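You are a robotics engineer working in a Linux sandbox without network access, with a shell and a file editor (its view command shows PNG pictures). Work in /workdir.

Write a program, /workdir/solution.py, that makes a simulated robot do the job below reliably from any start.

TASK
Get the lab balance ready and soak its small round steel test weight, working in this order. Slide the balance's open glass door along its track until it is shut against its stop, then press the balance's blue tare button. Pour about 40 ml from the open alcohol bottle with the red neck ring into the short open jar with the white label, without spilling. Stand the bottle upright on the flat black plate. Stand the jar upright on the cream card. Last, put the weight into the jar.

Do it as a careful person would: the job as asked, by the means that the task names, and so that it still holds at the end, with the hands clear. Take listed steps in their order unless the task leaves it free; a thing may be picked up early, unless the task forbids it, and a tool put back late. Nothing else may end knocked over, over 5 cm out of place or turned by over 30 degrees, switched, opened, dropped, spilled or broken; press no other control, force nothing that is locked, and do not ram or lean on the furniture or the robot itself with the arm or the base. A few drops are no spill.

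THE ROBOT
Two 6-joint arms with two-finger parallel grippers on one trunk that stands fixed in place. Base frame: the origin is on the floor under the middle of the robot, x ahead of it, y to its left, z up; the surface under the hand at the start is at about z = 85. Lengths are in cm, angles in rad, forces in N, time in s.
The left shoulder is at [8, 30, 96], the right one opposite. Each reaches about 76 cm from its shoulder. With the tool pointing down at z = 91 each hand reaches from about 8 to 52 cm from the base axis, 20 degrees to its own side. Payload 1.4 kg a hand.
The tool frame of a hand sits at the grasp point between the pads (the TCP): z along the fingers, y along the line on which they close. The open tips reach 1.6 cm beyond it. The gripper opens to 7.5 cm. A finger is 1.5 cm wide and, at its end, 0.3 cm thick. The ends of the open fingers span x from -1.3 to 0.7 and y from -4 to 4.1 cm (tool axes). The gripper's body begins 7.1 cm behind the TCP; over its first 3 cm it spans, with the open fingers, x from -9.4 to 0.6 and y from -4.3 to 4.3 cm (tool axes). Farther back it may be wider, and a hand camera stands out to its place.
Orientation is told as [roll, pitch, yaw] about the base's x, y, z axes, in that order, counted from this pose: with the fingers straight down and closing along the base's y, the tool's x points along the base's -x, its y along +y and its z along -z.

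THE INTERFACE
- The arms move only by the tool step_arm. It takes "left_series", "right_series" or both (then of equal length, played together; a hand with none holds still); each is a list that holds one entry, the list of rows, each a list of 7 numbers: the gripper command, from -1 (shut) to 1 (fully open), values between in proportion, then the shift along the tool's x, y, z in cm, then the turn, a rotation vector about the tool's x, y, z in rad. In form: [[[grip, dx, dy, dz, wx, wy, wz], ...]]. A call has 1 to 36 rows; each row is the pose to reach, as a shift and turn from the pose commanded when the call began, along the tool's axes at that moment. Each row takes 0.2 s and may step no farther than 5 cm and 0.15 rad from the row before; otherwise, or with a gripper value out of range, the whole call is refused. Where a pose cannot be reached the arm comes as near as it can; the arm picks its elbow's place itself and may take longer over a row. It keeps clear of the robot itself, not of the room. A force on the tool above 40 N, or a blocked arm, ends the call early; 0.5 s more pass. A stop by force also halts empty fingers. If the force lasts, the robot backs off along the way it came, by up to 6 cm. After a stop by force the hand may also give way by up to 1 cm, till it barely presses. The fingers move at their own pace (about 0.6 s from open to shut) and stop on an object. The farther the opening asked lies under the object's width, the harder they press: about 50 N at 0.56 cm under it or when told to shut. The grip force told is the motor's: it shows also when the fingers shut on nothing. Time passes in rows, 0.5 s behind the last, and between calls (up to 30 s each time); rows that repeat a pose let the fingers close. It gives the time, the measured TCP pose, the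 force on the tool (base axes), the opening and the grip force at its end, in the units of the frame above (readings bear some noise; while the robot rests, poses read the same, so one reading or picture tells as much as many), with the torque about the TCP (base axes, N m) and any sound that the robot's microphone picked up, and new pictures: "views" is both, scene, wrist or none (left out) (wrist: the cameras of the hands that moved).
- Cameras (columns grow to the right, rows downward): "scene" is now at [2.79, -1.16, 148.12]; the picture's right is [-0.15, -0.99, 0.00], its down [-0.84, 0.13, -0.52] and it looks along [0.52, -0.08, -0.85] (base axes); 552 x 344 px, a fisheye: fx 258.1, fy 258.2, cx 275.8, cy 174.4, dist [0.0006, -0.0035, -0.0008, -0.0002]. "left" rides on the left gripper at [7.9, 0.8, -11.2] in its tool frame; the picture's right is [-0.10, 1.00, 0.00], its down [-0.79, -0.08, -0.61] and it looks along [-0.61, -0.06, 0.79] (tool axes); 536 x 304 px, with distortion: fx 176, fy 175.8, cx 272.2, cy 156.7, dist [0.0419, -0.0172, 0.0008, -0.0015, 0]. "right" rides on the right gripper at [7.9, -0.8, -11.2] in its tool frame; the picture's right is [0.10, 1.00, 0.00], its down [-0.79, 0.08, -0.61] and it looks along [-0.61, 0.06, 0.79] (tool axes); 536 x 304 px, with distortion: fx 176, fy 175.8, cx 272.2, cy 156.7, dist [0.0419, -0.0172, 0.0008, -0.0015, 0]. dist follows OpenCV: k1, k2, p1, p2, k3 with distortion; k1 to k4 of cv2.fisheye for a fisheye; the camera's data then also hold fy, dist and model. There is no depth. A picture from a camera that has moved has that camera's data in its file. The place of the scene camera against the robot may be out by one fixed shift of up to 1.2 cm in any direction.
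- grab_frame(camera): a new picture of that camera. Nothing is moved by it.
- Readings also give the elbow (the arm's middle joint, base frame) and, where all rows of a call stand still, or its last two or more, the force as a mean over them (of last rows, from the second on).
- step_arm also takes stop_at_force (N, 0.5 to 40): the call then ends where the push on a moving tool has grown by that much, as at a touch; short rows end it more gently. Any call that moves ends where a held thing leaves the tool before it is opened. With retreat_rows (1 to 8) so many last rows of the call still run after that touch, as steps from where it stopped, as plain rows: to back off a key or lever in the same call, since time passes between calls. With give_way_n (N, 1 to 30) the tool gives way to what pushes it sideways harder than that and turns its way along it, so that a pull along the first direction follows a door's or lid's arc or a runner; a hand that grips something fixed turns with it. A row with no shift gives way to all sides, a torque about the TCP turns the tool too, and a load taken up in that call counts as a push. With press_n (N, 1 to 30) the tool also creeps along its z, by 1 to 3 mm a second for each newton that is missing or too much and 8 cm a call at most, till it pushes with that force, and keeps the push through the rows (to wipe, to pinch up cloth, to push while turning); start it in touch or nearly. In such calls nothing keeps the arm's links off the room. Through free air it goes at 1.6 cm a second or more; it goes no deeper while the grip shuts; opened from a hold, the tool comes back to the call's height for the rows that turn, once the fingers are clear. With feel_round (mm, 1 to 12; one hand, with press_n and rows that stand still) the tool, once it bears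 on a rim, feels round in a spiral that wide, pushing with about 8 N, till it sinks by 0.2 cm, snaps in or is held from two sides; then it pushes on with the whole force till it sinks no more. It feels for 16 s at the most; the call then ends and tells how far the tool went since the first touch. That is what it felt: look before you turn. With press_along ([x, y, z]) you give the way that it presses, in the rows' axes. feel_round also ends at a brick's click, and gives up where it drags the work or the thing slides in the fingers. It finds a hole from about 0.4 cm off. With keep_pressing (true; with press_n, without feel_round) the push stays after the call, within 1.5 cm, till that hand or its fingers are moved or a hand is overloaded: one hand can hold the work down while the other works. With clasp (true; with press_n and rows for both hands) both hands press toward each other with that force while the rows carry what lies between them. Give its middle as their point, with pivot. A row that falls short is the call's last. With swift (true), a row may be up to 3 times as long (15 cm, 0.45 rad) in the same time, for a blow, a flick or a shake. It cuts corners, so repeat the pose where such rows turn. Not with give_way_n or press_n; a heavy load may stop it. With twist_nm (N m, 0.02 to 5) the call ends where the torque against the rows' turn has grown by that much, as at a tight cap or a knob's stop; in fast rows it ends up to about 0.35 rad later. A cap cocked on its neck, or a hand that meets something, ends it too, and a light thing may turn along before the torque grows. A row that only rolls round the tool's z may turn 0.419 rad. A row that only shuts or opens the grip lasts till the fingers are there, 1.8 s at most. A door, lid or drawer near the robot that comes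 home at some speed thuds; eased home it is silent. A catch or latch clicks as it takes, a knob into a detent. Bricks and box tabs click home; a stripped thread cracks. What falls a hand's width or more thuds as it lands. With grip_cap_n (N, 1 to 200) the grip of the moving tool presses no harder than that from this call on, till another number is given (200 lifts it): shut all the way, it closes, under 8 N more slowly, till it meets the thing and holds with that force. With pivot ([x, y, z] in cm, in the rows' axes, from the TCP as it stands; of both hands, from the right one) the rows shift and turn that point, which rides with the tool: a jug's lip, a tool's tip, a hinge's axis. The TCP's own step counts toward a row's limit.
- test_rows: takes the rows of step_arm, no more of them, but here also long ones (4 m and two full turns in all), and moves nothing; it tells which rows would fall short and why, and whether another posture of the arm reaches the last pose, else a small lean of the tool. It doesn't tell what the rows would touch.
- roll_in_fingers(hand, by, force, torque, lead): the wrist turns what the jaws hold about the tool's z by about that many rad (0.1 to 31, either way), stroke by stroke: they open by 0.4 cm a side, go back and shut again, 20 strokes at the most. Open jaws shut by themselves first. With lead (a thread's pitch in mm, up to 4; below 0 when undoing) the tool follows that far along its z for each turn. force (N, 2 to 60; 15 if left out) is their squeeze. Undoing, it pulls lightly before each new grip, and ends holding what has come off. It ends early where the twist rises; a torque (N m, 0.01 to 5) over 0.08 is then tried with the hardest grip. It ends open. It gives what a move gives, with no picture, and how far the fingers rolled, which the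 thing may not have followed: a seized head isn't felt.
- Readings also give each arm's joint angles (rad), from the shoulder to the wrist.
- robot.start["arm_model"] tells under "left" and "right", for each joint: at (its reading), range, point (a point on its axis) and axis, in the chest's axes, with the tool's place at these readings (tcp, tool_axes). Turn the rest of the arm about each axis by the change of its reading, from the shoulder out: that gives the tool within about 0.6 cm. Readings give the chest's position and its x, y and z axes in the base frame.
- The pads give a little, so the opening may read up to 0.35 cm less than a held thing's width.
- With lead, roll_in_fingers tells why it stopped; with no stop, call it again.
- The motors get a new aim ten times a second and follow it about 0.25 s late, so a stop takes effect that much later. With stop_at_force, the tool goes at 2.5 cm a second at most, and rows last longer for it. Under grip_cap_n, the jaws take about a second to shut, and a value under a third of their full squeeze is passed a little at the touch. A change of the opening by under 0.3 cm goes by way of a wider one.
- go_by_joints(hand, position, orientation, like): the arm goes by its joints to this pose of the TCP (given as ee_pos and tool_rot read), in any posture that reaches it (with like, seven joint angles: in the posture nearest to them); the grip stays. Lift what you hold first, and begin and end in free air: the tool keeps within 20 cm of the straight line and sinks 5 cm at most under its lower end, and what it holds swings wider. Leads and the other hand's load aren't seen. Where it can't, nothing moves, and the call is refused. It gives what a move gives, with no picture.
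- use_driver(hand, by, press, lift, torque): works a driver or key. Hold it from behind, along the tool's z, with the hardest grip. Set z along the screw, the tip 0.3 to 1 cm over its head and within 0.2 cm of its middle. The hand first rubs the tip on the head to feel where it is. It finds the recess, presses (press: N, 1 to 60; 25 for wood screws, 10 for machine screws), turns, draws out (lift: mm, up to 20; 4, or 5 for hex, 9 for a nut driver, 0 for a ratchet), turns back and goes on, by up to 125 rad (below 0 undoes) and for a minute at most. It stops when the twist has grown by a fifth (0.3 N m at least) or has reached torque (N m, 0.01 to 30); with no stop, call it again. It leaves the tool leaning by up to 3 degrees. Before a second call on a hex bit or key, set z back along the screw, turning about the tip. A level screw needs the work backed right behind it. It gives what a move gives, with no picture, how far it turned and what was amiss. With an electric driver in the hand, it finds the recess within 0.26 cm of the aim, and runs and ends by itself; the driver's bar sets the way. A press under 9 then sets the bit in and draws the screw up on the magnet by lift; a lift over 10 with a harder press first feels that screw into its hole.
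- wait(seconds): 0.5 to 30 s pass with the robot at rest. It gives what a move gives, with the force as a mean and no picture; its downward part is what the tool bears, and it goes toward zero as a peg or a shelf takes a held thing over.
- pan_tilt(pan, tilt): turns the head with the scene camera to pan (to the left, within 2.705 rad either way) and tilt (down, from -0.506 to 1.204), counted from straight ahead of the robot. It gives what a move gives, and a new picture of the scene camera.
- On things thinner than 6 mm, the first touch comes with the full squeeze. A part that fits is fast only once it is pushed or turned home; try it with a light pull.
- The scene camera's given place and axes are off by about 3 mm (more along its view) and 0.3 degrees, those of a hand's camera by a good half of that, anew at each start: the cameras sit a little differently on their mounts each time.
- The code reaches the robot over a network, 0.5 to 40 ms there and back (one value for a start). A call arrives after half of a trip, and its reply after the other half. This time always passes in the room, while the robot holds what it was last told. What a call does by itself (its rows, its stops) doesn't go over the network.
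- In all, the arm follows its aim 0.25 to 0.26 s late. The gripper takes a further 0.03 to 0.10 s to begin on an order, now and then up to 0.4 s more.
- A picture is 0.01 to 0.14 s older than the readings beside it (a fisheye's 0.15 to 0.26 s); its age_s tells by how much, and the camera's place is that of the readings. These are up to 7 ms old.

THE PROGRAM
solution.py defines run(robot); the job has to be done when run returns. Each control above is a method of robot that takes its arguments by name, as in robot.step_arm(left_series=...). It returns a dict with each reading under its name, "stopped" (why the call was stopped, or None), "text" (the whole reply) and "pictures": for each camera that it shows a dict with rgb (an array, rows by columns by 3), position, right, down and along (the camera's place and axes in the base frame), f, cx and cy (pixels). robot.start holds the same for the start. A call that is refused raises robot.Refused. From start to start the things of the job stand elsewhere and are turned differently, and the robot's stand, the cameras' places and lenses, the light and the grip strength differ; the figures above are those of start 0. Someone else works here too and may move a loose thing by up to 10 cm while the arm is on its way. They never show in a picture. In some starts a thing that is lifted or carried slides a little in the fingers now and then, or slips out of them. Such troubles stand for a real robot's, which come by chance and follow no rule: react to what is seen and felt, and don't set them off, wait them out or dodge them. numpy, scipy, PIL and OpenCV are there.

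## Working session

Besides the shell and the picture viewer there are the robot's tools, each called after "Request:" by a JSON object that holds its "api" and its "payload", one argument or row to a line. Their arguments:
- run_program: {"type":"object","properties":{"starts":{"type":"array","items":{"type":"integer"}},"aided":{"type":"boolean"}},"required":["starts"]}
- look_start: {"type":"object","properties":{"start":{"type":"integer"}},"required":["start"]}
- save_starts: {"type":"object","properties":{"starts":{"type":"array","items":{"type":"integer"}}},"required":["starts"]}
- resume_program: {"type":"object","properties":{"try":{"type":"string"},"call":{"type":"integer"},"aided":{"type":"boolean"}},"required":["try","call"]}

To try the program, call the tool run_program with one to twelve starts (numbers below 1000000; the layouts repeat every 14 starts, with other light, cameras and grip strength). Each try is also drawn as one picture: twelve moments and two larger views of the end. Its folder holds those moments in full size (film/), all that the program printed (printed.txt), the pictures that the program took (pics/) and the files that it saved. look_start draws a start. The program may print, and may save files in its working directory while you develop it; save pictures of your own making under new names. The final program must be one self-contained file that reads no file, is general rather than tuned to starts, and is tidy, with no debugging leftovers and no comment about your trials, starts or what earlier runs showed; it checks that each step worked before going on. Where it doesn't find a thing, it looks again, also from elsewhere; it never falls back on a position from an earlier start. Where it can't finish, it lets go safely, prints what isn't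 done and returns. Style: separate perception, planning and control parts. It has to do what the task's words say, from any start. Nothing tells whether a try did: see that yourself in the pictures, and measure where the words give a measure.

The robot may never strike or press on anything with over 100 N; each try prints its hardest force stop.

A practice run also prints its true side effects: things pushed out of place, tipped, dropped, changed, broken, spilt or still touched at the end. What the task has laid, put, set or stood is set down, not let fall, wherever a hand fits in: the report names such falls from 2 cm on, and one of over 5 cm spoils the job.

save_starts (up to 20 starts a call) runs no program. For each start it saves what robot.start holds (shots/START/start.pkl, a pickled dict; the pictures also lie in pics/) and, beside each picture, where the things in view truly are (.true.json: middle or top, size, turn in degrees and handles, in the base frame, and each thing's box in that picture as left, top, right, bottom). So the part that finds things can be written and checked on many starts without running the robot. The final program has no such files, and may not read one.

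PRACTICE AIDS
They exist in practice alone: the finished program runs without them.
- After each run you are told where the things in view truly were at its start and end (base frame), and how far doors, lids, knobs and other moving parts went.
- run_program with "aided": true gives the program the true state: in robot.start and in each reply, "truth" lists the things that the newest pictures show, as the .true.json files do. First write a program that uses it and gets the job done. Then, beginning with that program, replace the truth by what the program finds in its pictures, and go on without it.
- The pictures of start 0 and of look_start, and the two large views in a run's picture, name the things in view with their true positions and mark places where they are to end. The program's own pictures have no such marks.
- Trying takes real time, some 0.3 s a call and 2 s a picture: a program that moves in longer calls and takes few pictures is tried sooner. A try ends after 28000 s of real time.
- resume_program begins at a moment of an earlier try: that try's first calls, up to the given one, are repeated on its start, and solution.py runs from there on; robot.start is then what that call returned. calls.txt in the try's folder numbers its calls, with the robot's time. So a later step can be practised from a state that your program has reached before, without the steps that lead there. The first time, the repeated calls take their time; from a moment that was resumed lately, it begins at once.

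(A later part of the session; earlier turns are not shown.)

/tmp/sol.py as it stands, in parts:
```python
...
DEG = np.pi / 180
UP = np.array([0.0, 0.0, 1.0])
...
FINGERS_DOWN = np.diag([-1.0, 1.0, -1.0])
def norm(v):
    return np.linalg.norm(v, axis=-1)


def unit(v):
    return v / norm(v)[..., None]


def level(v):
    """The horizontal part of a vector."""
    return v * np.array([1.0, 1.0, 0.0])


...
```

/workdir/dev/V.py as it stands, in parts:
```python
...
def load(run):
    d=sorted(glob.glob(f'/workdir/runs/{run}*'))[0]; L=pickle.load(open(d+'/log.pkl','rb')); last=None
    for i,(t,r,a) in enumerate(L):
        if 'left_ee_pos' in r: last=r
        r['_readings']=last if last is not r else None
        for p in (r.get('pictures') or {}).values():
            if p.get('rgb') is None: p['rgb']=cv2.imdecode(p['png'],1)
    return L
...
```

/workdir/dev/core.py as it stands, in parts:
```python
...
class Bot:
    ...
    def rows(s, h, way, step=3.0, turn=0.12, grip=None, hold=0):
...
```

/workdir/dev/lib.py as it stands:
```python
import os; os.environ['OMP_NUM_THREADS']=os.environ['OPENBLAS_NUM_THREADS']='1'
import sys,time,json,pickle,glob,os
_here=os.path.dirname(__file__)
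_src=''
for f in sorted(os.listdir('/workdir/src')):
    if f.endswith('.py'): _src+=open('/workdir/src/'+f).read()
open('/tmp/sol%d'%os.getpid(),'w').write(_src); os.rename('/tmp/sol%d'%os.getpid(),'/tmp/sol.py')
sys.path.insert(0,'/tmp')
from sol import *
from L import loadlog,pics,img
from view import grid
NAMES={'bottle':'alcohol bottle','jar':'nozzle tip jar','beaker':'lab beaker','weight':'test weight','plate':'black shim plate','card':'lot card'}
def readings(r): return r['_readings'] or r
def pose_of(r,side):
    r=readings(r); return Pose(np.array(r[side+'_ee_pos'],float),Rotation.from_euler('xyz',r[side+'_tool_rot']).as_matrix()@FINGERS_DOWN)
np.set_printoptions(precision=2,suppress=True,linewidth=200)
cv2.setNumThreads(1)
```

```bash
cd /workdir; awk '$1>=238' runs/035_start117/log.txt | cut -c1-210; echo; awk '$1>=218' runs/035_start119/log.txt | cut -c1-210
```

```text
240 soak/_dip:2388/align/confirm L wei+84 car+99 jar+42 bot+60 pla+74 bal+83 bea+52 but+96 kno+76 | d 0.07 0.0 | tilt 3.5 z 10.29 true 1 err [ 0.17  0.04 -0.01] | car[0.1 0. ] pla[ 0.3 -0.1] bot[0.1 0. ] jar[ 0
240   align True [ 0.11  0.04 -0.11] [-0.08  0.08 -0.36]
242 soak/_dip:2388/align/confirm L wei+85 car+99 jar+53 bot+55 pla+78 bal+85 bea?46 but+96 kno+72 | d 0.14 0.1 | tilt 3.6 z 9.09 true 3 err [ 0.1  -0.08 -0.02] | car[ 0.1 -0. ] pla[ 0.3 -0.1] bot[0.1 0. ] jar[ 
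244 soak/_dip:2388/align/confirm L wei+90 car+99 jar+51 bot+55 pla+79 bal+84 bea?46 but+93 kno+71 | d 0.02 0.0 | tilt 3.9 z 9.18 true 4 err [ 0.09 -0.09 -0.02] | car[ 0.1 -0. ] pla[ 0.3 -0.1] bot[0.1 0. ] jar[ 
244   align True [-0.02 -0.08 -0.07] [-0.19  0.2   0.03]
246 soak/_dip:2388/align/confirm L car+99 jar+52 bot+54 pla+82 bal+87 bea?50 but+95 kno+71 | d 0.04 0.0 | tilt 4.0 z 7.45 true 3 err [ 0.14 -0.11  0.04] | car[ 0.1 -0. ] pla[ 0.3 -0.1] bot[0.1 0. ] jar[ 0.2 -0.
246   align True [ 0.03 -0.02  0.04] [ 0.08 -0.17  0.18]
249 soak/_dip:2388/align/confirm L jar+55 car+99 bot+59 pla+85 bal+84 but+94 kno+74 | d 0.01 0.0 | tilt 3.8 z 5.73 true 4 err [ 0.18 -0.11  0.02] | car[ 0.1 -0. ] pla[ 0.3 -0.1] bot[0.1 0. ] jar[ 0.2 -0.1]
249   align True [-0.01 -0.02 -0.06] [ 0.14 -0.   -0.1 ]
255 review/confirm S jar!24 car+86 bot+69 pla+88 bal+93 bea+67 but+93 kno+65 | car[ 0.5 -0.3] pla[ 0.3 -0.1] bot[0.1 0. ]
255   find jar scene False [55.1   1.94 85.03]   [0.25 1.  ]
256   find jar scene False [55.1   1.94 85.03]   [0.25 1.  ]
256   find jar scene False [55.1   1.94 85.03]   [0.25 1.  ]
257   find jar scene False [55.1   1.94 85.03]   [0.25 1.  ]
257   find jar scene False [55.1   1.94 85.03]   [0.25 1.  ]
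258   find jar scene False [55.1   1.94 85.03]   [0.25 1.  ]
258   find jar scene False [55.1   1.94 85.03]   [0.25 1.  ]
259   find jar scene False [55.1   1.94 85.03]   [0.25 1.  ]
259   find jar scene False [55.1   1.94 85.03]   [0.25 1.  ]
262 review/confirm/search L car+87 bot+61 pla+85 bal+85 bea+70 but+88 | d 0.19 0.1 | car[ 0.5 -0.3] pla[ 0.3 -0.1] bot[0.1 0. ]
262   find jar left True [55.1   1.94 85.03] [ 55.11 -17.86  85.  ] 0.0 [0.51 0.66]
263 review/stand:2341/confirm S car+83 jar!17 bot+61 pla+81 bal+90 bea+67 but+94 kno+76 | car[ 0.4 -0.3] pla[ 0.3 -0.1] bot[0.1 0. ]
263   find jar scene False [ 55.09 -17.85  85.  ]   [0.17 0.57]
265   find jar scene False [ 55.09 -17.85  85.  ]   [0.17 0.57]
265   find jar scene False [ 55.09 -17.85  85.  ]   [0.17 0.57]
266   find jar scene False [ 55.09 -17.85  85.  ]   [0.17 0.57]
266   find jar scene False [ 55.09 -17.85  85.  ]   [0.17 0.57]
267   find jar scene False [ 55.09 -17.85  85.  ]   [0.17 0.57]
267   find jar scene False [ 55.09 -17.85  85.  ]   [0.17 0.57]
268   find jar scene False [ 55.09 -17.85  85.  ]   [0.17 0.57]
268   find jar scene False [ 55.09 -17.85  85.  ]   [0.17 0.57]
271 review/stand:2342/confirm/search R fin+97 jar!14 pla+87 bot+65 car+74 bal?85 bea+85 | d 0.14 0.1 | car[ 0.4 -0.3] pla[ 0.3 -0.1] bot[ 0.1 -0. ]
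271   find jar right False [ 55.09 -17.84  85.  ]   [0.14 0.61]
271   find jar right True [ 55.09 -17.84  85.  ] [54.05  2.93 85.  ] 0.0 [0.67 0.69]
272 review/stand:2344/holding/confirm S jar+62 car+91 bot+69 pla+88 bal+93 bea+65 but+92 kno+76 | car[ 0.4 -0.3] pla[ 0.3 -0.1] bot[ 0.1 -0. ] jar[0.5 0. ]
272   TAKE jar left 5.0 head -29.52 lean 50.0
276 review/stand:2344/holding/travel/confirm L fin+93 jar+64 car+91 bal+79 bot+69 pla+91 but+84 | d 0.08 0.0 | car[ 0.4 -0.2] pla[ 0.3 -0.1] bot[ 0.1 -0. ] jar[ 0.4 -0. ]
278 review/stand:2344/holding/travel/confirm L fin+81 jar+52 car+91 bal+87 bot+67 pla+86 | d 0.12 0.0 | car[ 0.3 -0.2] pla[ 0.3 -0.1] bot[ 0.1 -0. ] jar[ 0.3 -0.1]
280 review/stand:2344/holding/_grip:2130/align/confirm L fin+95 jar+63 car+92 bot+67 pla+88 bal+90 bea?62 | d 0.09 0.0 | car[ 0.3 -0.2] pla[ 0.3 -0.1] bot[ 0.1 -0. ] jar[ 0.3 -0.1]
280   align True [0.24 0.11 0.15] [-0.11 -0.18  0.27]
284 review/stand:2344/holding/_grip:2133/align/confirm L fin+92 jar+50 car+95 bot+71 pla+90 bal+92 | d 0.08 0.0 | car[ 0.3 -0.2] pla[ 0.3 -0.1] bot[ 0.1 -0. ] jar[ 0.3 -0.1]
288 review/stand:2344/holding/_grip:2133/align/confirm L fin+92 jar+53 car+93 bot+77 pla+92 bal+91 bea?53 | d 0.05 0.0 | car[ 0.3 -0.2] pla[ 0.3 -0.1] bot[ 0.1 -0. ] jar[ 0.3 -0.1]
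290 review/stand:2344/holding/_grip:2133/align/confirm L fin+97 jar+45 car+94 bot+69 pla+87 bal+90 | d 0.09 0.0 | car[ 0.3 -0.2] pla[ 0.3 -0.1] bot[ 0.1 -0. ] jar[ 0.3 -0.1]
290   align True [-0.01 -0.03  0.05] [-0.22  0.16 -0.22]
293 review/stand:2344/holding/_grip:2133/align/confirm L fin+89 jar+50 car+97 bot+77 pla+86 bal+90 | d 0.09 0.0 | car[ 0.3 -0.1] pla[ 0.3 -0.1] bot[ 0.1 -0. ] jar[ 0.3 -0.1]
293   align True [-0.   -0.06  0.17] [0.11 0.16 0.07]
296 review/stand:2344/holding/_grip:2138 L jar+52 car+98 bot+68 pla+86 bal+86 | d 0.18 0.1 | tilt 1.4 z 1.35 true 2 err [ 0.28 -0.05 -0.05] | car[ 0.3 -0.1] pla[ 0.3 -0.1] bot[ 0.1 -0. ]
298 review/stand:2354/align/confirm L jar+58 car+99 bot+71 pla+89 bal+74 | d 0.10 0.1 | tilt 0.2 z 2.38 true 0 err [ 0.26 -0.07 -0.12] | car[ 0.2 -0.1] pla[ 0.3 -0.1] bot[ 0.1 -0. ]
298   align True [-0.08  0.04  0.15] [-0.23 -0.02 -0.21]
300 review/stand:2355/set_down:2160/align L jar+48 car+98 bot+71 pla+88 bal+86 | d 0.10 0.0 | tilt 0.1 z 0.70 true 0 err [ 0.28 -0.1  -0.1 ] | car[ 0.2 -0.1] pla[ 0.3 -0.1] bot[ 0.1 -0. ]
300   align True [-0.05  0.03 -0.03] [ 0.01  0.05 -0.11]
302 review/stand:2355/set_down:2163 L jar+54 car+98 bot+71 pla+88 bal+88 | d 0.10 0.0 | tilt 0.2 z -0.07 true 0 err [ 0.33 -0.12 -0.17] | car[ 0.2 -0.1] pla[ 0.3 -0.1] bot[ 0.1 -0. ]
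306 review/stand:2356/confirm L fin+96 car+95 jar+64 bot+68 pla+91 bal+88 bea?68 | d 0.09 0.1 | car[ 0.2 -0.1] pla[ 0.3 -0.1] bot[ 0.1 -0. ] jar[ 0.3 -0.1]

218 soak/_dip:2388/align/confirm L wei+73 jar+61 bot+74 pla+90 bal+89 bea+59 kno+97 | d 0.09 0.1 | tilt 0.5 z 10.91 true 1 err [0.08 0.09 0.01] | pla[0.1 0. ] bot[0.  0.1] jar[-0.   0.1]
222 soak/_dip:2388/align/confirm L wei+83 jar+58 bot+69 pla+90 bal+88 bea+61 kno+95 | d 0.03 0.1 | tilt 0.6 z 10.69 true 0 err [ 0.27 -0.12 -0.01] | pla[0.1 0. ] bot[0.  0.1] jar[-0.   0.1]
222   align True [ 0.4  -0.12  0.34] [-0.25 -0.24  0.37]
226 soak/_dip:2388/align/confirm L wei+76 jar+56 bot+73 pla+87 bal+90 bea+65 kno+97 | d 0.22 0.1 | tilt 1.2 z 9.19 true 0 err [ 0.21 -0.15 -0.11] | pla[0.1 0. ] bot[0.  0.1] jar[-0.   0.1]
226   align True [-0.02  0.03  0.13] [-0.22  0.31 -0.22]
230 soak/_dip:2388/align/confirm L car?99 jar+51 bot+81 pla+92 bal+91 bea+64 | d 0.04 0.0 | tilt 0.7 z 7.09 true 1 err [ 0.29 -0.16 -0.01] | pla[ 0.1 -0. ] bot[0.  0.1] jar[-0.   0.1]
232 soak/_dip:2388/align/confirm L car+98 jar+52 bot+79 pla+87 bal+92 bea+67 kno+98 | d 0.02 0.1 | tilt 0.8 z 7.07 true 0 err [ 0.23 -0.1  -0.13] | car[0.  0.2] pla[ 0.1 -0. ] bot[0.  0.1] jar[-0.   0.1]
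232   align True [-0.02 -0.01  0.05] [-0.14 -0.03 -0.09]
236 soak/_dip:2388/align/confirm L car+99 jar+52 bot+77 pla+90 bal+86 bea+75 | d 0.03 0.0 | tilt 0.8 z 5.07 true 0 err [ 0.26 -0.09 -0.13] | car[0.  0.2] pla[ 0.1 -0. ] bot[0.  0.1] jar[-0.   0.1]
240 soak/_dip:2388/align/confirm L car+99 jar+51 bot+76 pla+91 bal+85 bea+70 | d 0.14 0.0 | tilt 1.1 z 4.91 true 0 err [ 0.25 -0.04 -0.09] | car[0.  0.2] pla[ 0.1 -0. ] bot[0.  0.1] jar[-0.   0.1]
244 soak/_dip:2388/align/confirm L car+99 jar+49 bot+73 pla+90 bal+85 bea+66 | d 0.09 0.1 | tilt 0.7 z 5.27 true 0 err [ 0.27 -0.07 -0.13] | car[0.  0.2] pla[ 0.1 -0. ] bot[0.  0.1] jar[-0.   0.2]
244   align True [ 0.12 -0.1   0.04] [-0.3  -0.2   0.07]
249 review/confirm S car+75 jar!35 bot+68 pla+88 bal+95 bea+52 but+95 kno+89 | car[-0.8  0.6] pla[ 0.1 -0. ] bot[0.  0.1]
249   find jar scene False [ 51.46 -14.35  85.03]   [0.35 1.  ]
250   find jar scene False [ 51.46 -14.35  85.03]   [0.35 1.  ]
250   find jar scene False [ 51.46 -14.35  85.03]   [0.35 1.  ]
251   find jar scene False [ 51.46 -14.35  85.03]   [0.35 1.  ]
251   find jar scene False [ 51.46 -14.35  85.03]   [0.35 1.  ]
252   find jar scene True [ 51.46 -14.35  85.03] [ 53.5  -15.22  85.  ] 0.0 [0.68 1.  ]
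254 review/stand:2341/confirm S car+72 jar+64 bot+69 pla+87 bal+95 bea+58 but+91 kno+84 | car[-0.7  0.5] pla[0.1 0. ] bot[0.  0.1] jar[0.3 0.1]
254   TAKE jar left 5.0 head -43.63 lean 50.0
257 review/stand:2344/holding/travel/confirm L fin+76 car+72 jar+64 bal+87 pla+97 bot+75 bea+71 but+90 | d 0.11 0.1 | car[-0.7  0.6] pla[0. 0.] bot[-0.   0.2] jar[0.  0.1]
259 review/stand:2344/holding/travel/confirm L fin+97 car+79 jar+60 pla+91 bot+75 bal+78 | d 0.05 0.1 | car[-0.6  0.6] pla[0.  0.1] bot[-0.1  0.2] jar[-0.   0.1]
262 review/stand:2344/holding/_grip:2130/align/confirm L fin+75 car+80 jar+75 pla+88 bot+81 bal+82 bea+70 kno+69 | d 0.10 0.1 | car[-0.6  0.6] pla[0.  0.1] bot[-0.1  0.2] jar[-0.1  0.2]
262   align True [-0.02 -0.16 -0.13] [-0.03 -0.28 -0.1 ]
266 review/stand:2344/holding/_grip:2133/align/confirm L fin+77 car+67 jar+60 pla+93 bot+83 bal?93 bea+69 | d 0.20 0.1 | car[-0.5  0.6] pla[0.  0.1] bot[-0.1  0.2] jar[-0.   0.2]
266   align True [ 0.   -0.09  0.08] [-0.28 -0.42  0.05]
270 review/stand:2344/holding/_grip:2133/align/confirm L fin+87 car!43 jar+54 pla+89 bot+80 bal?92 | d 0.16 0.0 | pla[0.  0.1] bot[-0.1  0.2] jar[-0.   0.2]
272 review/stand:2344/holding/_grip:2133/align/confirm L fin+80 car!44 jar+54 pla+92 bot+81 bal?91 | d 0.06 0.0 | pla[0. 0.] bot[-0.1  0.2] jar[-0.   0.2]
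272   align True [ 0.01 -0.05 -0.01] [ 0.08 -0.2  -0.16]
275 review/stand:2344/holding/_grip:2138 L jar+57 car!37 bot+78 pla+94 bal?87 | d 0.10 0.0 | tilt 1.1 z 1.50 true 1 err [ 0.04  0.12 -0.  ] | pla[0. 0.] bot[-0.1  0.2]
277 review/stand:2354/align/confirm L jar+54 car!49 bot+82 pla+93 bal?87 | d 0.15 0.1 | tilt 0.4 z 2.08 true 1 err [-0.06  0.08 -0.12] | pla[0. 0.] bot[-0.1  0.2]
278 review/stand:2354/align/confirm S car+81 bot+68 pla+87 bal+92 bea+51 but+93 kno+86 | tilt 0.4 z 2.08 true 1 err [ 0.03  0.09 -0.12] | car[-0.5  0.5] pla[-0.  0.] bot[-0.1  0.2]
278   align True [ 0.11 -0.03 -0.15] [ 0.2   0.36 -0.13]
280 review/stand:2355/set_down:2160/align L jar+54 car!53 bot+76 pla+89 bal?90 | d 0.01 0.0 | tilt 0.1 z 0.75 true 0 err [ 0.04  0.09 -0.05] | pla[-0.  0.] bot[-0.1  0.2]
280   align True [-0.09 -0.03  0.02] [-0.08  0.02  0.19]
282 review/stand:2355/set_down:2163 L jar+53 car!46 pla+91 bot+75 bal?89 | d 0.13 0.1 | tilt 0.2 z -0.09 true 0 err [ 0.03  0.2  -0.19] | pla[-0.  0.] bot[-0.1  0.2]
286 review/stand:2356/confirm L fin+76 jar+72 car+85 pla+91 bot?81 bal+73 bea+75 kno+67 | d 0.12 0.1 | car[-0.4  0.5] pla[0. 0.] jar[-0.1  0.2]
```

```bash
cd /workdir/dev && export MALLOC_TRIM_THRESHOLD_=1000000000 MALLOC_MMAP_THRESHOLD_=1000000000; cat > t12.py <<'EOF'
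from V import *
for run in sys.argv[1:]:
    L=load(run); print('==',run); a=[i for i,x in enumerate(L) if '_let_go' in x[0]][0]; side='left' if 'left_series' in L[a][2]['args'] else 'right'
    for i in range(a-2,min(a+7,len(L))):
        t,r,x=L[i]; T=[(q['name'][-3:],q['centre'],q['tilt']) for q in r.get('truth',[]) if q['name'] in('test weight','nozzle tip jar')]
        p=pose_of(r,side); rows=x['args'].get(side+'_series')
        print(i,t[-24:],x['tool'][:4],p.p,'op',readings(r)[side+'_opening'],'F',readings(r)[side+'_ft_force'],'q',np.array(readings(r)[side+'_joint angles'])[[1,3,4]],(len(rows[0]),np.round(rows[0][-1][1:4],1)) if rows else '',T,(r.get('stopped') or '')[:40])
EOF
python3 t12.py 035_start117 035_start119 035_start112 031_start119
```

```text
== 035_start117
248 soak/_dip:2388/align step [53.7   1.61 96.17] op 1.34 F [2.8, -0.9, -0.4] q [0.65 1.16 0.62] (4, array([-0. , -0.3, -0.1])) [('jar', [54.9, 2.0, 89.4], 0), ('ght', [55.2, 1.8, 92.5], 4)] 
249 /_dip:2388/align/confirm grab [53.7   1.61 96.17] op 1.34 F [2.8, -0.9, -0.4] q [0.65 1.16 0.62]  [('jar', [54.9, 2.0, 89.4], 0), ('ght', [55.2, 1.8, 92.5], 4)] 
250 _dip:2395/_let_go_in_jar step [53.43  1.8  95.91] op 1.34 F [-2.1, 1.6, -1.1] q [0.65 1.16 0.64] (3, array([1.2, 0.1, 0.8])) [('jar', [54.9, 2.0, 89.5], 0), ('ght', [54.9, 1.9, 92.3], 4)] 
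251 _dip:2395/_let_go_in_jar step [53.64  1.68 96.04] op 1.85 F [1.1, -1.2, 0.4] q [0.65 1.16 0.62] (4, array([0., 0., 0.])) [('jar', [53.5, 2.8, 89.5], 1), ('ght', [53.0, 3.1, 87.3], 61)] 
252 _dip:2395/_let_go_in_jar step [53.69  1.67 96.23] op 0.02 F [0.3, 0.2, -0.2] q [0.65 1.16 0.63] (4, array([0., 0., 0.])) [('jar', [53.5, 2.8, 89.4], 0), ('ght', [53.8, 2.7, 86.6], 90)] 
253 soak/_dip:2397 step [ 53.61   1.91 100.66] op 0.02 F [-6.5, 2.4, -2.8] q [0.66 0.96 0.81] (9, array([-2.6,  0.3, -3.2])) [('jar', [53.5, 2.8, 89.4], 0), ('ght', [53.8, 2.7, 86.6], 90)] 
254 and_down/withdraw/travel step [ 17.06  52.26 102.04] op 0.02 F [2.0, 2.0, 2.1] q [-0.42  2.05  0.96] (23, array([ 43.3,  23.3, -38.1])) [('jar', [53.5, 2.8, 89.4], 0), ('ght', [53.8, 2.7, 86.6], 90)] 
255 review/confirm grab [ 17.06  52.26 102.04] op 0.02 F [2.0, 2.0, 2.1] q [-0.42  2.05  0.96]  [('jar', [53.5, 2.8, 89.4], 0), ('ght', [53.8, 2.7, 86.6], 90)] 
256 irm/search/head_pictures pan_ [ 17.05  52.24 102.02] op 0.02 F [0.5, 0.6, 0.9] q [-0.42  2.05  0.96]  [('jar', [53.5, 2.8, 89.4], 0), ('ght', [53.8, 2.7, 86.6], 90)] 
== 035_start119
243 soak/_dip:2388/align step [ 50.7  -14.8   95.78] op 1.47 F [-1.2, -1.0, -1.8] q [0.82 1.   0.39] (4, array([0.4, 0.5, 0. ])) [('jar', [51.5, -14.5, 89.4], 0), ('ght', [51.6, -14.7, 92.2], 0)] 
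244 /_dip:2388/align/confirm grab [ 50.7  -14.8   95.78] op 1.47 F [-1.2, -1.0, -1.8] q [0.82 1.   0.39]  [('jar', [51.5, -14.5, 89.4], 0), ('ght', [51.6, -14.7, 92.2], 0)] 
245 _dip:2395/_let_go_in_jar step [ 50.85 -14.86  95.93] op 1.93 F [-0.9, -1.0, 0.0] q [0.82 1.   0.38] (4, array([0., 0., 0.])) [('jar', [52.7, -15.2, 89.6], 6), ('ght', [51.7, -15.2, 87.3], 6)] 
246 _dip:2395/_let_go_in_jar step [ 50.94 -14.98  96.27] op 0.01 F [0.4, -1.6, 0.8] q [0.82 0.99 0.38] (4, array([0., 0., 0.])) [('jar', [53.2, -15.4, 89.4], 0), ('ght', [52.0, -15.3, 87.2], 0)] 
247 soak/_dip:2397 step [ 51.06 -14.99 101.26] op 0.01 F [-6.6, 5.0, -2.8] q [0.83 0.79 0.55] (9, array([-3.4,  0.2, -2.2])) [('jar', [53.2, -15.4, 89.4], 0), ('ght', [52.0, -15.3, 87.2], 0)] 
248 and_down/withdraw/travel step [ 17.64  51.54 101.97] op 0.01 F [1.2, 2.0, 0.9] q [-0.41  2.03  0.99] (28, array([ 40.1,  22.4, -58.6])) [('jar', [53.2, -15.4, 89.4], 0), ('ght', [52.0, -15.3, 87.2], 0)] 
249 review/confirm grab [ 17.64  51.54 101.97] op 0.01 F [1.2, 2.0, 0.9] q [-0.41  2.03  0.99]  [('jar', [53.2, -15.4, 89.4], 0), ('ght', [52.0, -15.3, 87.2], 0)] 
250 irm/search/head_pictures pan_ [ 17.63  51.53 101.96] op 0.01 F [1.5, 1.7, 1.2] q [-0.41  2.03  0.99]  [('jar', [53.2, -15.4, 89.4], 0), ('ght', [52.0, -15.3, 87.2], 0)] 
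251 irm/search/head_pictures pan_ [ 17.65  51.52 101.96] op 0.01 F [1.0, 2.4, 1.7] q [-0.41  2.03  0.99]  [('jar', [53.2, -15.4, 89.4], 0), ('ght', [52.0, -15.3, 87.2], 0)] 
== 035_start112
201 soak/_dip:2388/align step [45.15  6.41 94.63] op 1.44 F [0.9, 0.3, 1.0] q [0.37 1.58 0.62] (6, array([ 1.2, -0.5,  1.7])) [('jar', [45.2, 6.9, 89.4], 0), ('ght', [45.2, 7.0, 91.6], 0)] 
202 /_dip:2388/align/confirm grab [45.15  6.41 94.63] op 1.44 F [0.9, 0.3, 1.0] q [0.37 1.58 0.62]  [('jar', [45.2, 6.9, 89.4], 0), ('ght', [45.2, 7.0, 91.6], 0)] 
203 _dip:2395/_let_go_in_jar step [45.27  6.3  94.61] op 1.96 F [0.8, -0.9, 1.8] q [0.37 1.58 0.61] (4, array([0., 0., 0.])) [('jar', [45.2, 6.7, 89.5], 0), ('ght', [45.3, 7.1, 87.2], 0)] 
204 _dip:2395/_let_go_in_jar step [45.35  6.24 94.61] op 0.0 F [1.7, -0.5, 2.0] q [0.37 1.59 0.61] (4, array([0., 0., 0.])) [('jar', [45.2, 6.7, 89.4], 0), ('ght', [45.3, 7.0, 87.2], 0)] 
205 soak/_dip:2397 step [ 45.64   6.11 100.52] op 0.0 F [-3.5, 1.5, -1.5] q [0.36 1.37 0.81] (10, array([-3.4,  0.4, -4.9])) [('jar', [45.2, 6.7, 89.4], 0), ('ght', [45.3, 7.0, 87.2], 0)] 
206 and_down/withdraw/travel step [ 17.65  51.57 101.72] op 0.0 F [1.2, 1.2, 1.6] q [-0.42  2.05  0.98] (20, array([ 40. ,  23. , -27.1])) [('jar', [45.2, 6.7, 89.4], 0), ('ght', [45.3, 7.0, 87.2], 0)] 
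207 review/confirm grab [ 17.65  51.57 101.72] op 0.0 F [1.2, 1.2, 1.6] q [-0.42  2.05  0.98]  [('jar', [45.2, 6.7, 89.4], 0), ('ght', [45.3, 7.0, 87.2], 0)] 
== 031_start119
315 soak/_dip:2333/align step [ 50.22 -14.91  95.9 ] op 1.43 F [1.2, 0.0, 0.9] q [0.76 1.15 0.24] (5, array([ 2.4, -0.3,  1.8])) [] 
316 /_dip:2333/align/confirm grab [ 50.22 -14.91  95.9 ] op 1.43 F [1.2, 0.0, 0.9] q [0.76 1.15 0.24]  [] 
317 _dip:2340/_let_go_in_jar step [ 50.37 -15.09  96.11] op 1.94 F [1.7, -1.2, 2.0] q [0.76 1.15 0.23] (4, array([0., 0., 0.])) [] 
318 _dip:2340/_let_go_in_jar step [ 50.42 -15.1   96.16] op 0.0 F [-0.5, 0.3, 0.9] q [0.76 1.15 0.22] (4, array([0., 0., 0.])) [] 
319 soak/_dip:2342 step [ 50.66 -15.12 101.98] op 0.0 F [-2.5, 1.4, 0.1] q [0.75 0.95 0.41] (10, array([-4.6,  0.7, -2.8])) [] 
320 and_down/withdraw/travel step [ 17.71  51.45 101.64] op 0.0 F [2.3, 1.7, 2.9] q [-0.41  2.05  0.98] (28, array([ 38.7,  23.6, -58.7])) [] 
321 review/confirm grab [ 17.71  51.45 101.64] op 0.0 F [2.3, 1.7, 2.9] q [-0.41  2.05  0.98]  [] 
322 d:2288/holding/open_hand step [ 17.6   51.38 101.63] op 7.46 F [0.4, 1.7, 2.2] q [-0.42  2.05  0.99] (4, array([0., 0., 0.])) [] 
323 tand:2288/holding/travel step [53.08  5.62 93.29] op 7.46 F [-5.1, 2.4, -0.6] q [0.45 1.68 0.14] (22, array([ 21.9, -54.5,  -3.2])) [] 
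```

```bash
cd /workdir/dev && export MALLOC_TRIM_THRESHOLD_=1000000000 MALLOC_MMAP_THRESHOLD_=1000000000; cat > t13.py <<'EOF'
from g1 import *
rows=[]
for d in sorted(glob.glob('/workdir/runs/0[1-9]*')):
    if not os.path.exists(d+'/log.pkl') or d[14:17]<(sys.argv[1] if len(sys.argv)>1 else '011'): continue
    L=pickle.load(open(d+'/log.pkl','rb')); idx=[i for i,x in enumerate(L) if x[2] and x[2]['tool']=='step_arm' and '_dip' in x[0]]
    if not idx or 'truth' not in L[0][1]: continue
    side='left' if 'left_series' in L[idx[-1]][2]['args'] else 'right'
    op=[i for i in idx if L[i][1][side+'_opening']>1.7]
    if not op: continue
    a=op[-1]; b=[i for i in idx if i<a][-1]
    T=lambda i,n:([q for q in L[i][1].get('truth',[]) if q['name']==n]+[None])[0]
    w,j0,j1,j2,w2=T(b,'test weight'),T(b,'nozzle tip jar'),T(a,'nozzle tip jar'),T(idx[-1],'nozzle tip jar'),T(idx[-1],'test weight')
    if not(w and j0 and j2): continue
    R=Rotation.from_euler('xyz',L[b][1][side+'_tool_rot']).as_matrix()@FINGERS_DOWN; h=unit(level(R[:,2]))
    dj=np.array(j2['centre'])-j0['centre']; off=np.array(w['centre'])-j0['centre']
    rows.append((w['centre'][2]-87.2,'%-14s L%-2d %s lean %.0f fall %.1f wtilt %d off %.1f %.1f | jar moved %.1f (fwd %.1f) tilt %s | w end tilt %s'%(d[14:],int(d.split('start')[1])%14,side[0],np.arccos(-R[2,2])/DEG,w['centre'][2]-87.2,w['tilt'],off@h,off@np.cross(UP,h),norm(dj[:2]),dj@h,j1 and j1['tilt'],w2 and w2['tilt'])))
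for r in sorted(rows): print(r[1])
EOF
python3 t13.py; grep -h "TAKE weight" ../runs/035*/log.txt
```

```text
011_start1     L1  l lean 32 fall 0.0 wtilt 0 off 0.0 0.0 | jar moved 1.0 (fwd -1.0) tilt 2 | w end tilt 0
011_start13    L13 r lean 42 fall 0.0 wtilt 0 off 0.0 -0.4 | jar moved 0.0 (fwd 0.0) tilt 0 | w end tilt 0
011_start2     L2  l lean 39 fall 0.0 wtilt 0 off 0.4 0.0 | jar moved 0.0 (fwd 0.0) tilt 0 | w end tilt 0
011_start8     L8  l lean 29 fall 0.0 wtilt 0 off -0.2 -0.0 | jar moved 0.0 (fwd 0.0) tilt 0 | w end tilt 0
013_start5     L5  l lean 42 fall 0.0 wtilt 0 off -0.9 0.3 | jar moved 0.0 (fwd 0.0) tilt 0 | w end tilt 0
013_start3     L3  l lean 33 fall 0.1 wtilt 0 off 0.1 0.1 | jar moved 1.3 (fwd -1.3) tilt 2 | w end tilt 0
013_start6     L6  l lean 33 fall 0.1 wtilt 1 off 0.2 -0.2 | jar moved 0.0 (fwd 0.0) tilt 0 | w end tilt 0
013_start7     L7  l lean 53 fall 0.1 wtilt 3 off -0.4 -0.1 | jar moved 0.2 (fwd 0.2) tilt 0 | w end tilt 0
013_start9     L9  l lean 31 fall 0.1 wtilt 0 off -0.5 0.7 | jar moved 1.3 (fwd -1.3) tilt 1 | w end tilt 0
021_start19    L5  l lean 42 fall 3.9 wtilt 4 off -0.3 0.1 | jar moved 0.2 (fwd 0.2) tilt 0 | w end tilt 0
030_start2     L2  l lean 37 fall 3.9 wtilt 0 off -0.2 0.1 | jar moved 0.1 (fwd -0.1) tilt 0 | w end tilt 0
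020_start1     L1  l lean 32 fall 4.0 wtilt 0 off 0.0 0.0 | jar moved 0.0 (fwd 0.0) tilt 0 | w end tilt 0
021_start15    L1  l lean 32 fall 4.0 wtilt 0 off -0.2 0.0 | jar moved 0.3 (fwd -0.3) tilt 0 | w end tilt 0
027_start1     L1  l lean 32 fall 4.0 wtilt 2 off -0.2 0.0 | jar moved 0.0 (fwd 0.0) tilt 0 | w end tilt 0
035_start116   L4  l lean 33 fall 4.0 wtilt 1 off -0.0 0.1 | jar moved 0.0 (fwd 0.0) tilt 0 | w end tilt 0
035_start121   L9  l lean 31 fall 4.0 wtilt 1 off -0.1 -0.0 | jar moved 0.1 (fwd 0.0) tilt 0 | w end tilt 0
021_start17    L3  l lean 33 fall 4.1 wtilt 0 off 0.1 -0.1 | jar moved 0.0 (fwd 0.0) tilt 0 | w end tilt 0
024_start17    L3  l lean 33 fall 4.1 wtilt 0 off -0.1 -0.0 | jar moved 0.1 (fwd 0.0) tilt 0 | w end tilt 0
025_start18    L4  l lean 32 fall 4.1 wtilt 1 off 0.0 -0.1 | jar moved 1.2 (fwd 0.6) tilt 12 | w end tilt 0
029_start5     L5  l lean 43 fall 4.1 wtilt 0 off 0.0 0.0 | jar moved 0.0 (fwd 0.0) tilt 0 | w end tilt 0
035_start113   L1  l lean 32 fall 4.1 wtilt 1 off 0.0 0.0 | jar moved 0.0 (fwd 0.0) tilt 0 | w end tilt 0
035_start114   L2  l lean 37 fall 4.1 wtilt 1 off -0.3 0.0 | jar moved 0.0 (fwd 0.0) tilt 0 | w end tilt 0
035_start118   L6  l lean 34 fall 4.1 wtilt 1 off -0.4 -0.0 | jar moved 0.0 (fwd 0.0) tilt 0 | w end tilt 0
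014_start9     L9  l lean 31 fall 4.2 wtilt 0 off -0.1 -0.0 | jar moved 0.1 (fwd 0.0) tilt 0 | w end tilt 0
019_start3     L3  l lean 32 fall 4.2 wtilt 0 off 0.1 0.0 | jar moved 0.1 (fwd -0.0) tilt 0 | w end tilt 0
020_start4     L4  l lean 30 fall 4.2 wtilt 1 off 0.0 -0.1 | jar moved 0.1 (fwd 0.0) tilt 0 | w end tilt 0
021_start20    L6  l lean 33 fall 4.2 wtilt 0 off 0.0 0.0 | jar moved 0.3 (fwd -0.3) tilt 0 | w end tilt 0
021_start22    L8  l lean 29 fall 4.2 wtilt 0 off 0.1 -0.0 | jar moved 0.1 (fwd 0.0) tilt 0 | w end tilt 0
021_start41    L13 r lean 33 fall 4.2 wtilt 1 off -0.1 -0.0 | jar moved 0.0 (fwd 0.0) tilt 0 | w end tilt 0
025_start25    L11 l lean 33 fall 4.2 wtilt 1 off -0.1 -0.2 | jar moved 0.0 (fwd 0.0) tilt 0 | w end tilt 0
029_start2     L2  l lean 39 fall 4.2 wtilt 0 off -0.2 0.1 | jar moved 0.0 (fwd 0.0) tilt 0 | w end tilt 0
030_start5     L5  l lean 43 fall 4.2 wtilt 0 off 0.1 0.1 | jar moved 0.0 (fwd 0.0) tilt 0 | w end tilt 0
035_start120   L8  l lean 29 fall 4.2 wtilt 0 off 0.3 -0.1 | jar moved 0.0 (fwd 0.0) tilt 0 | w end tilt 0
020_start14    L0  l lean 33 fall 4.3 wtilt 0 off 0.2 0.1 | jar moved 0.0 (fwd 0.0) tilt 0 | w end tilt 0
021_start16    L2  l lean 36 fall 4.3 wtilt 1 off 0.1 -0.1 | jar moved 0.0 (fwd 0.0) tilt 0 | w end tilt 0
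021_start23    L9  l lean 31 fall 4.3 wtilt 0 off 0.1 0.0 | jar moved 0.0 (fwd 0.0) tilt 0 | w end tilt 0
025_start28    L0  l lean 32 fall 4.3 wtilt 0 off 0.3 0.1 | jar moved 0.2 (fwd -0.1) tilt 1 | w end tilt 41
025_start37    L9  l lean 31 fall 4.3 wtilt 0 off -0.1 0.0 | jar moved 0.1 (fwd -0.1) tilt 0 | w end tilt 0
027_start4     L4  l lean 33 fall 4.3 wtilt 0 off -0.4 -0.1 | jar moved 0.4 (fwd 0.4) tilt 0 | w end tilt 0
030_start3     L3  l lean 33 fall 4.3 wtilt 0 off 0.0 0.0 | jar moved 0.0 (fwd 0.0) tilt 0 | w end tilt 0
035_start109   L11 l lean 32 fall 4.3 wtilt 0 off -0.1 0.1 | jar moved 0.2 (fwd -0.1) tilt 0 | w end tilt 0
035_start115   L3  l lean 32 fall 4.3 wtilt 0 off 0.1 -0.1 | jar moved 0.1 (fwd 0.1) tilt 0 | w end tilt 0
030_start8     L8  l lean 29 fall 4.4 wtilt 0 off 0.2 0.1 | jar moved 0.0 (fwd 0.0) tilt 0 | w end tilt 0
035_start112   L0  l lean 33 fall 4.4 wtilt 0 off -0.0 0.1 | jar moved 0.2 (fwd 0.1) tilt 0 | w end tilt 0
020_start11    L11 l lean 32 fall 4.5 wtilt 0 off 0.1 0.1 | jar moved 0.1 (fwd 0.1) tilt 0 | w end tilt 0
025_start26    L12 l lean 52 fall 4.5 wtilt 0 off 0.1 -0.0 | jar moved 0.2 (fwd 0.2) tilt 0 | w end tilt 0
021_start21    L7  l lean 53 fall 4.6 wtilt 1 off 0.3 0.1 | jar moved 0.1 (fwd 0.1) tilt 0 | w end tilt 0
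035_start110   L12 l lean 53 fall 4.6 wtilt 0 off 0.2 -0.1 | jar moved 0.0 (fwd 0.0) tilt 0 | w end tilt 0
025_start55    L13 r lean 41 fall 4.7 wtilt 0 off 0.1 0.0 | jar moved 0.0 (fwd 0.0) tilt 0 | w end tilt 0
020_start12    L12 l lean 54 fall 4.8 wtilt 1 off 0.1 -0.0 | jar moved 0.0 (fwd 0.0) tilt 0 | w end tilt 0
027_start12    L12 l lean 52 fall 5.0 wtilt 0 off -0.1 -0.1 | jar moved 0.3 (fwd 0.2) tilt 0 | w end tilt 0
035_start119   L7  l lean 53 fall 5.0 wtilt 0 off 0.2 -0.1 | jar moved 1.9 (fwd 1.8) tilt 6 | w end tilt 0
035_start117   L5  l lean 40 fall 5.1 wtilt 4 off 0.1 -0.1 | jar moved 1.6 (fwd -1.6) tilt 1 | w end tilt 90
014_start3     L3  l lean 29 fall 5.2 wtilt 4 off 0.4 0.0 | jar moved 1.2 (fwd -1.2) tilt 2 | w end tilt 90
194   TAKE weight left 5.0 head 19.74 lean 30.0
222   TAKE weight left 5.0 head 7.62 lean 30.0
189   TAKE weight left 3.8 head -4.04 lean 50.0
168   TAKE weight left 5.0 head 7.5 lean 30.0
176   TAKE weight left 5.0 head -0.28 lean 30.0
178   TAKE weight left 4.8 head -4.66 lean 38.0
178   TAKE weight left 5.0 head 10.66 lean 30.0
197   TAKE weight left 5.0 head 16.2 lean 30.0
204   TAKE weight left 4.8 head -5.21 lean 38.0
218   TAKE weight left 5.0 head -0.62 lean 30.0
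189   TAKE weight left 3.8 head -15.86 lean 50.0
190   TAKE weight left 5.0 head 12.03 lean 30.0
168   TAKE weight left 5.0 head 3.12 lean 30.0
```

```bash
cd /workdir && sed -n '/^class OutlineFit/,/^def fit_directions/p' src/1c_edges.py; sed -n '/^TEMPLATES/,/^def lying_place/p' src/1e_colours.py | head -70; awk '$1>=222 && $1<=240' runs/035_start117/log.txt | cut -c1-170
```

```text
class OutlineFit:
    """Fits a body's outline to a picture's edges. A move is a turn about the body's middle and a shift."""

    def __init__(self, edges, camera, body, pose, hidden):
        self.edges, self.camera, self.body, self.pose, self.hidden = edges, camera, body, pose, hidden
        self.view, self.middle = edges.view, carried(pose, body.middle)
        self.scale = self.view.focal[0] / norm(self.middle - camera.p)

    def _pixels(self, points):
        return self.view.pixels(within(self.camera, points))

    def _moved(self, move):
        turn = rot(move[:3])
        return Pose(self.middle + move[3:] + turn @ (self.pose.p - self.middle), turn @ self.pose.R)

    def _outline(self, pose, spacing):
        """The visible points of the outline, their pixels and normals, and the share that is visible."""
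        count = int(np.clip(self.scale * self.body.size * (5 + 4 * len(self.body.rings)) / spacing, 40, 600 / spacing))
        points, tangents = self.body.outline(within(pose, self.camera.p), count)
        points, tangents = carried(pose, points), tangents @ pose.R.T
        pixels = self._pixels(points)
        shown = self.view.shows(pixels, 4) & ~self.hidden(points)
        along = unit(self._pixels(points + 0.01 * tangents) - pixels + 1e-9)
        return points[shown], pixels[shown], along[shown, ::-1] * (1, -1), shown.mean()

    def _search(self, covariance):
        """The likeliest of the shifts that the covariance allows."""
        points, _, normals, _ = self._outline(self.pose, 5)
        if len(points) < 10:
            return np.zeros(6)
        frame = swing(UP, unit(self.middle - self.camera.p))
        spread = frame.T @ covariance[3:, 3:] @ frame
        steps = np.array([1, 1, min(norm(self.middle - self.camera.p) / self.body.size, 5)]) * 1.5 / self.scale
        counts = np.minimum(3 * np.sqrt(np.diag(spread)) / steps, 60).astype(int)
        shifts = np.stack(np.meshgrid(*[np.arange(-n, n + 1) * s for n, s in zip(counts, steps)]), -1).reshape(-1, 3)
        odds = (shifts @ np.linalg.inv(spread + np.diag(steps ** 2) / 9) * shifts).sum(1)
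        shifts, odds = shifts[odds < 10] @ frame.T, odds[odds < 10]
        scores = np.concatenate([self.edges.nearness(self._pixels(points + part[:, None]), normals)
                                 for part in np.array_split(shifts, len(shifts) // 3000 + 1)])
        return np.r_[0, 0, 0, shifts[(scores - 0.006 * odds).argmax()]]

    def match(self, covariance):
        """Where the body shows, near its expected pose, and what that tells about the move."""
        move, prior = self._search(covariance), np.linalg.inv(covariance)
        for reach in (3, 3, 2.5, 2, 2, 1.5):
            points, pixels, normals, shown = self._outline(self._moved(move), 2.5)
            if len(points) < 10:
                return Match(self.pose, 0.0, 0.0, None, None)
            offsets, strength = self.edges.beside(pixels, normals, reach)
            gains = np.stack([((self._pixels(points + 0.01 * axis) - pixels) * normals).sum(1) / 0.01
                              for axis in np.eye(3)], -1)
            gains = np.c_[np.cross(points - self.middle - move[3:], gains), gains]
            noise = 0.6 + 0.5 * self.body.error * self.scale
            weights = strength / (1 + (offsets / reach * 2.5) ** 2) ** 2 / noise ** 2 * min(1, 40 / len(points))
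            information = gains.T @ (gains * weights[:, None])
            pull = gains.T @ (weights * offsets) + information @ move
            move = np.linalg.solve(prior + information, pull)
        quality = np.mean(np.minimum(strength * 3, 1) * np.exp(-(offsets / 1.2) ** 2))
        return Match(self._moved(move), quality, shown, information, pull)


def fit_directions(ends, directions, covariance, view, camera):
TEMPLATES = {
    "balance": Template(2.0, 360, 0.75, [
        ("white", 0.3, lattice(np.linspace(-14, 14, 8), (-8, 0, 8), [3])),
        ("white", 0.25, lattice([-14], (-8, 0, 8), (12, 20, 28))),
        ("white", 0.15, np.vstack([lattice([6], (-10.2, 10.2), (14, 18, 22, 26, 30))])),
        ("white", -0.2, np.vstack([circle(2.5, 10.1, 6) + (-2.6, 0, 0), lattice([-14], (-6, 6), [36])])),
        ("mat", 0.3, np.vstack([lattice(np.linspace(-14, 16, 7), [13], [0]), lattice([19.5], (-6, 0, 6, 11), [0])]))]),
    "card": flat_template("card", "cream", 0.65),
    "plate": flat_template("plate", "dark", 0.8),
    "bottle": Template(0.8, 0, 0.75, [
        ("red", 0.6, circle(1.85, 11, 12)), ("red", -0.3, lattice([0], [0], (7, 11))),
        ("grey", 0.35, lattice([0], (-2, 0, 2), (0.5, 2.5, 4.5, 6.5))), ("clear", 0.2, round_about(4.2, (0, 2, 4)))]),
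    "jar": Template(0.8, 0, 0.85, [
        ("white", 0.35, circle(2.45, 7.35, 12)), ("grey", 0.4, lattice([0.8], (-2, 0, 2), (0, 1.5, 3))),
        ("clear", 0.4, round_about(3.9, (0, 2, 4, 6))), ("red", -0.3, circle(1.85, 11, 12))]),
    "beaker": Template(0.8, 0, 0.75, [
        ("glint", 0.5, circle(3.7, 9.5, 16)), ("glint", 0.4, circle(3.2, 0.2, 12)),
        ("mat", 0.4, lattice([0], (-2, 0, 2), (5, 9.5))), ("clear", 0.2, round_about(4.8, (0, 3, 6)))]),
    "weight": Template(0.5, 0, 0.8, [
        ("steel", 0.6, lattice([0], (-0.6, 0, 0.6), (0.3, 1.2, 2.1))),
        ("clear", 0.5, np.vstack([round_about(2.5, (0, 2, 4)), [(-2, 0, 4.5)]])),
        ("steel", -0.4, np.vstack([round_about(2.5, (0, 2, 4)), [(-2, 0, 4.5)]]))]),
}


def template_scores(view, camera, classes, template, places):
    """How well a template fits at each place (x, y, yaw)."""
    feet = np.c_[places[:, :2], np.full(len(places), BENCH)]
    yaws = places[:, 2] if template.span else np.arctan2(*(camera.p - feet).T[1::-1])
    frames = np.float32(camera.R.T @ rot(yaws[:, None] * UP))
    origins, scores = np.float32(within(camera, feet)), 0
    for material, weight, points in template.marks:
        pixels = view.pixels(origins[:, None] + np.float32(points) @ np.swapaxes(frames, 1, 2))
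        scores = scores + weight * (sample(classes[material], pixels) * view.shows(pixels)).mean(1)
    return scores


def likely_places(view, camera, classes, template, feet, count=6):
    """The few places (x, y, yaw) near these feet where a template fits best, with their scores."""
    feet = feet[view.shows(view.pixels(within(camera, feet)), 0)]
    if not len(feet):
        return []
    places = np.vstack([np.c_[feet[:, :2], np.full(len(feet), yaw * DEG)] for yaw in range(0, template.span or 1, 12)])
    scores = np.concatenate([template_scores(view, camera, classes, template, part)
                             for part in np.array_split(places, len(places) // 20000 + 1)])
    nearby = lattice(*[np.linspace(-1, 1, 7)] * 2, np.linspace(-1, 1, 7) if template.span else [0])
    found = []
    for _ in range(count):
        best = places[scores.argmax()]
        close = best + nearby * (template.step, template.step, 9 * DEG)
        fine = template_scores(view, camera, classes, template, close)
        found.append((close[fine.argmax()], fine.max()))
        scores[norm(places[:, :2] - best[:2]) < 3 * template.step + 1] = -1
    return found


def silhouette(view, camera, body, pose):
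    """Which pixels of a picture a body covers."""
    mask = np.zeros(view.rgb.shape[:2], np.uint8)
    for part in body.parts:
        seen = within(camera, carried(pose, part.corners))
        if (seen[:, 2] > 1).any():
            pixels = view.pixels(seen[seen[:, 2] > 1]).clip(-999, 999)
            cv2.fillConvexPoly(mask, cv2.convexHull(np.int32((16 * pixels).round())), 1, shift=4)
    return mask


def lying_place(view, camera, classes, place):
225 soak/holding/_grip:2133/align/confirm L fin+92 wei+71 car+91 jar+54 bal?92 bot?72 pla+84 | d 0.06 0.0 | car[0.1 0. ] pla[ 0.3 -0.1] jar[ 0.3 -0.1] wei[ 0.2 -0. ]
225   align True [-0.12  0.12 -0.03] [0.2  0.38 0.23]
228 soak/holding/_grip:2138 L wei+69 car+87 jar+61 bal?91 bot?75 pla+95 but?77 | d 0.07 0.0 | tilt 1.0 z 1.64 true 0 err [-0.76  0.27  0.64] | car[0.1 0. ] pla[ 0.3 -0.1]
230 soak/_dip:2383/travel/confirm L wei+74 car+95 jar+49 bal?73 bot+67 pla+94 bea?80 but+90 | d 0.05 0.1 | tilt 2.9 z 1.05 true 1 err [ 0.1  -0.07 -0.05] | car[0.1 0.1] p
232 soak/_dip:2383/confirm L wei+67 car+99 jar+56 bal+81 bot+65 pla+91 bea?86 | d 0.10 0.0 | tilt 2.7 z 0.81 true 1 err [ 0.17 -0.08 -0.09] | car[0.1 0. ] pla[ 0.3 -0.1] 
237 soak/_dip:2388/align/confirm L wei+75 car+99 jar+51 bot+56 pla+74 bal+85 bea+53 but+96 kno+80 | d 0.26 0.2 | tilt 3.7 z 10.63 true 1 err [ 0.07 -0.03 -0.07] | car[0.1
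240 soak/_dip:2388/align/confirm L wei+84 car+99 jar+42 bot+60 pla+74 bal+83 bea+52 but+96 kno+76 | d 0.07 0.0 | tilt 3.5 z 10.29 true 1 err [ 0.17  0.04 -0.01] | car[0.1
240   align True [ 0.11  0.04 -0.11] [-0.08  0.08 -0.36]
```

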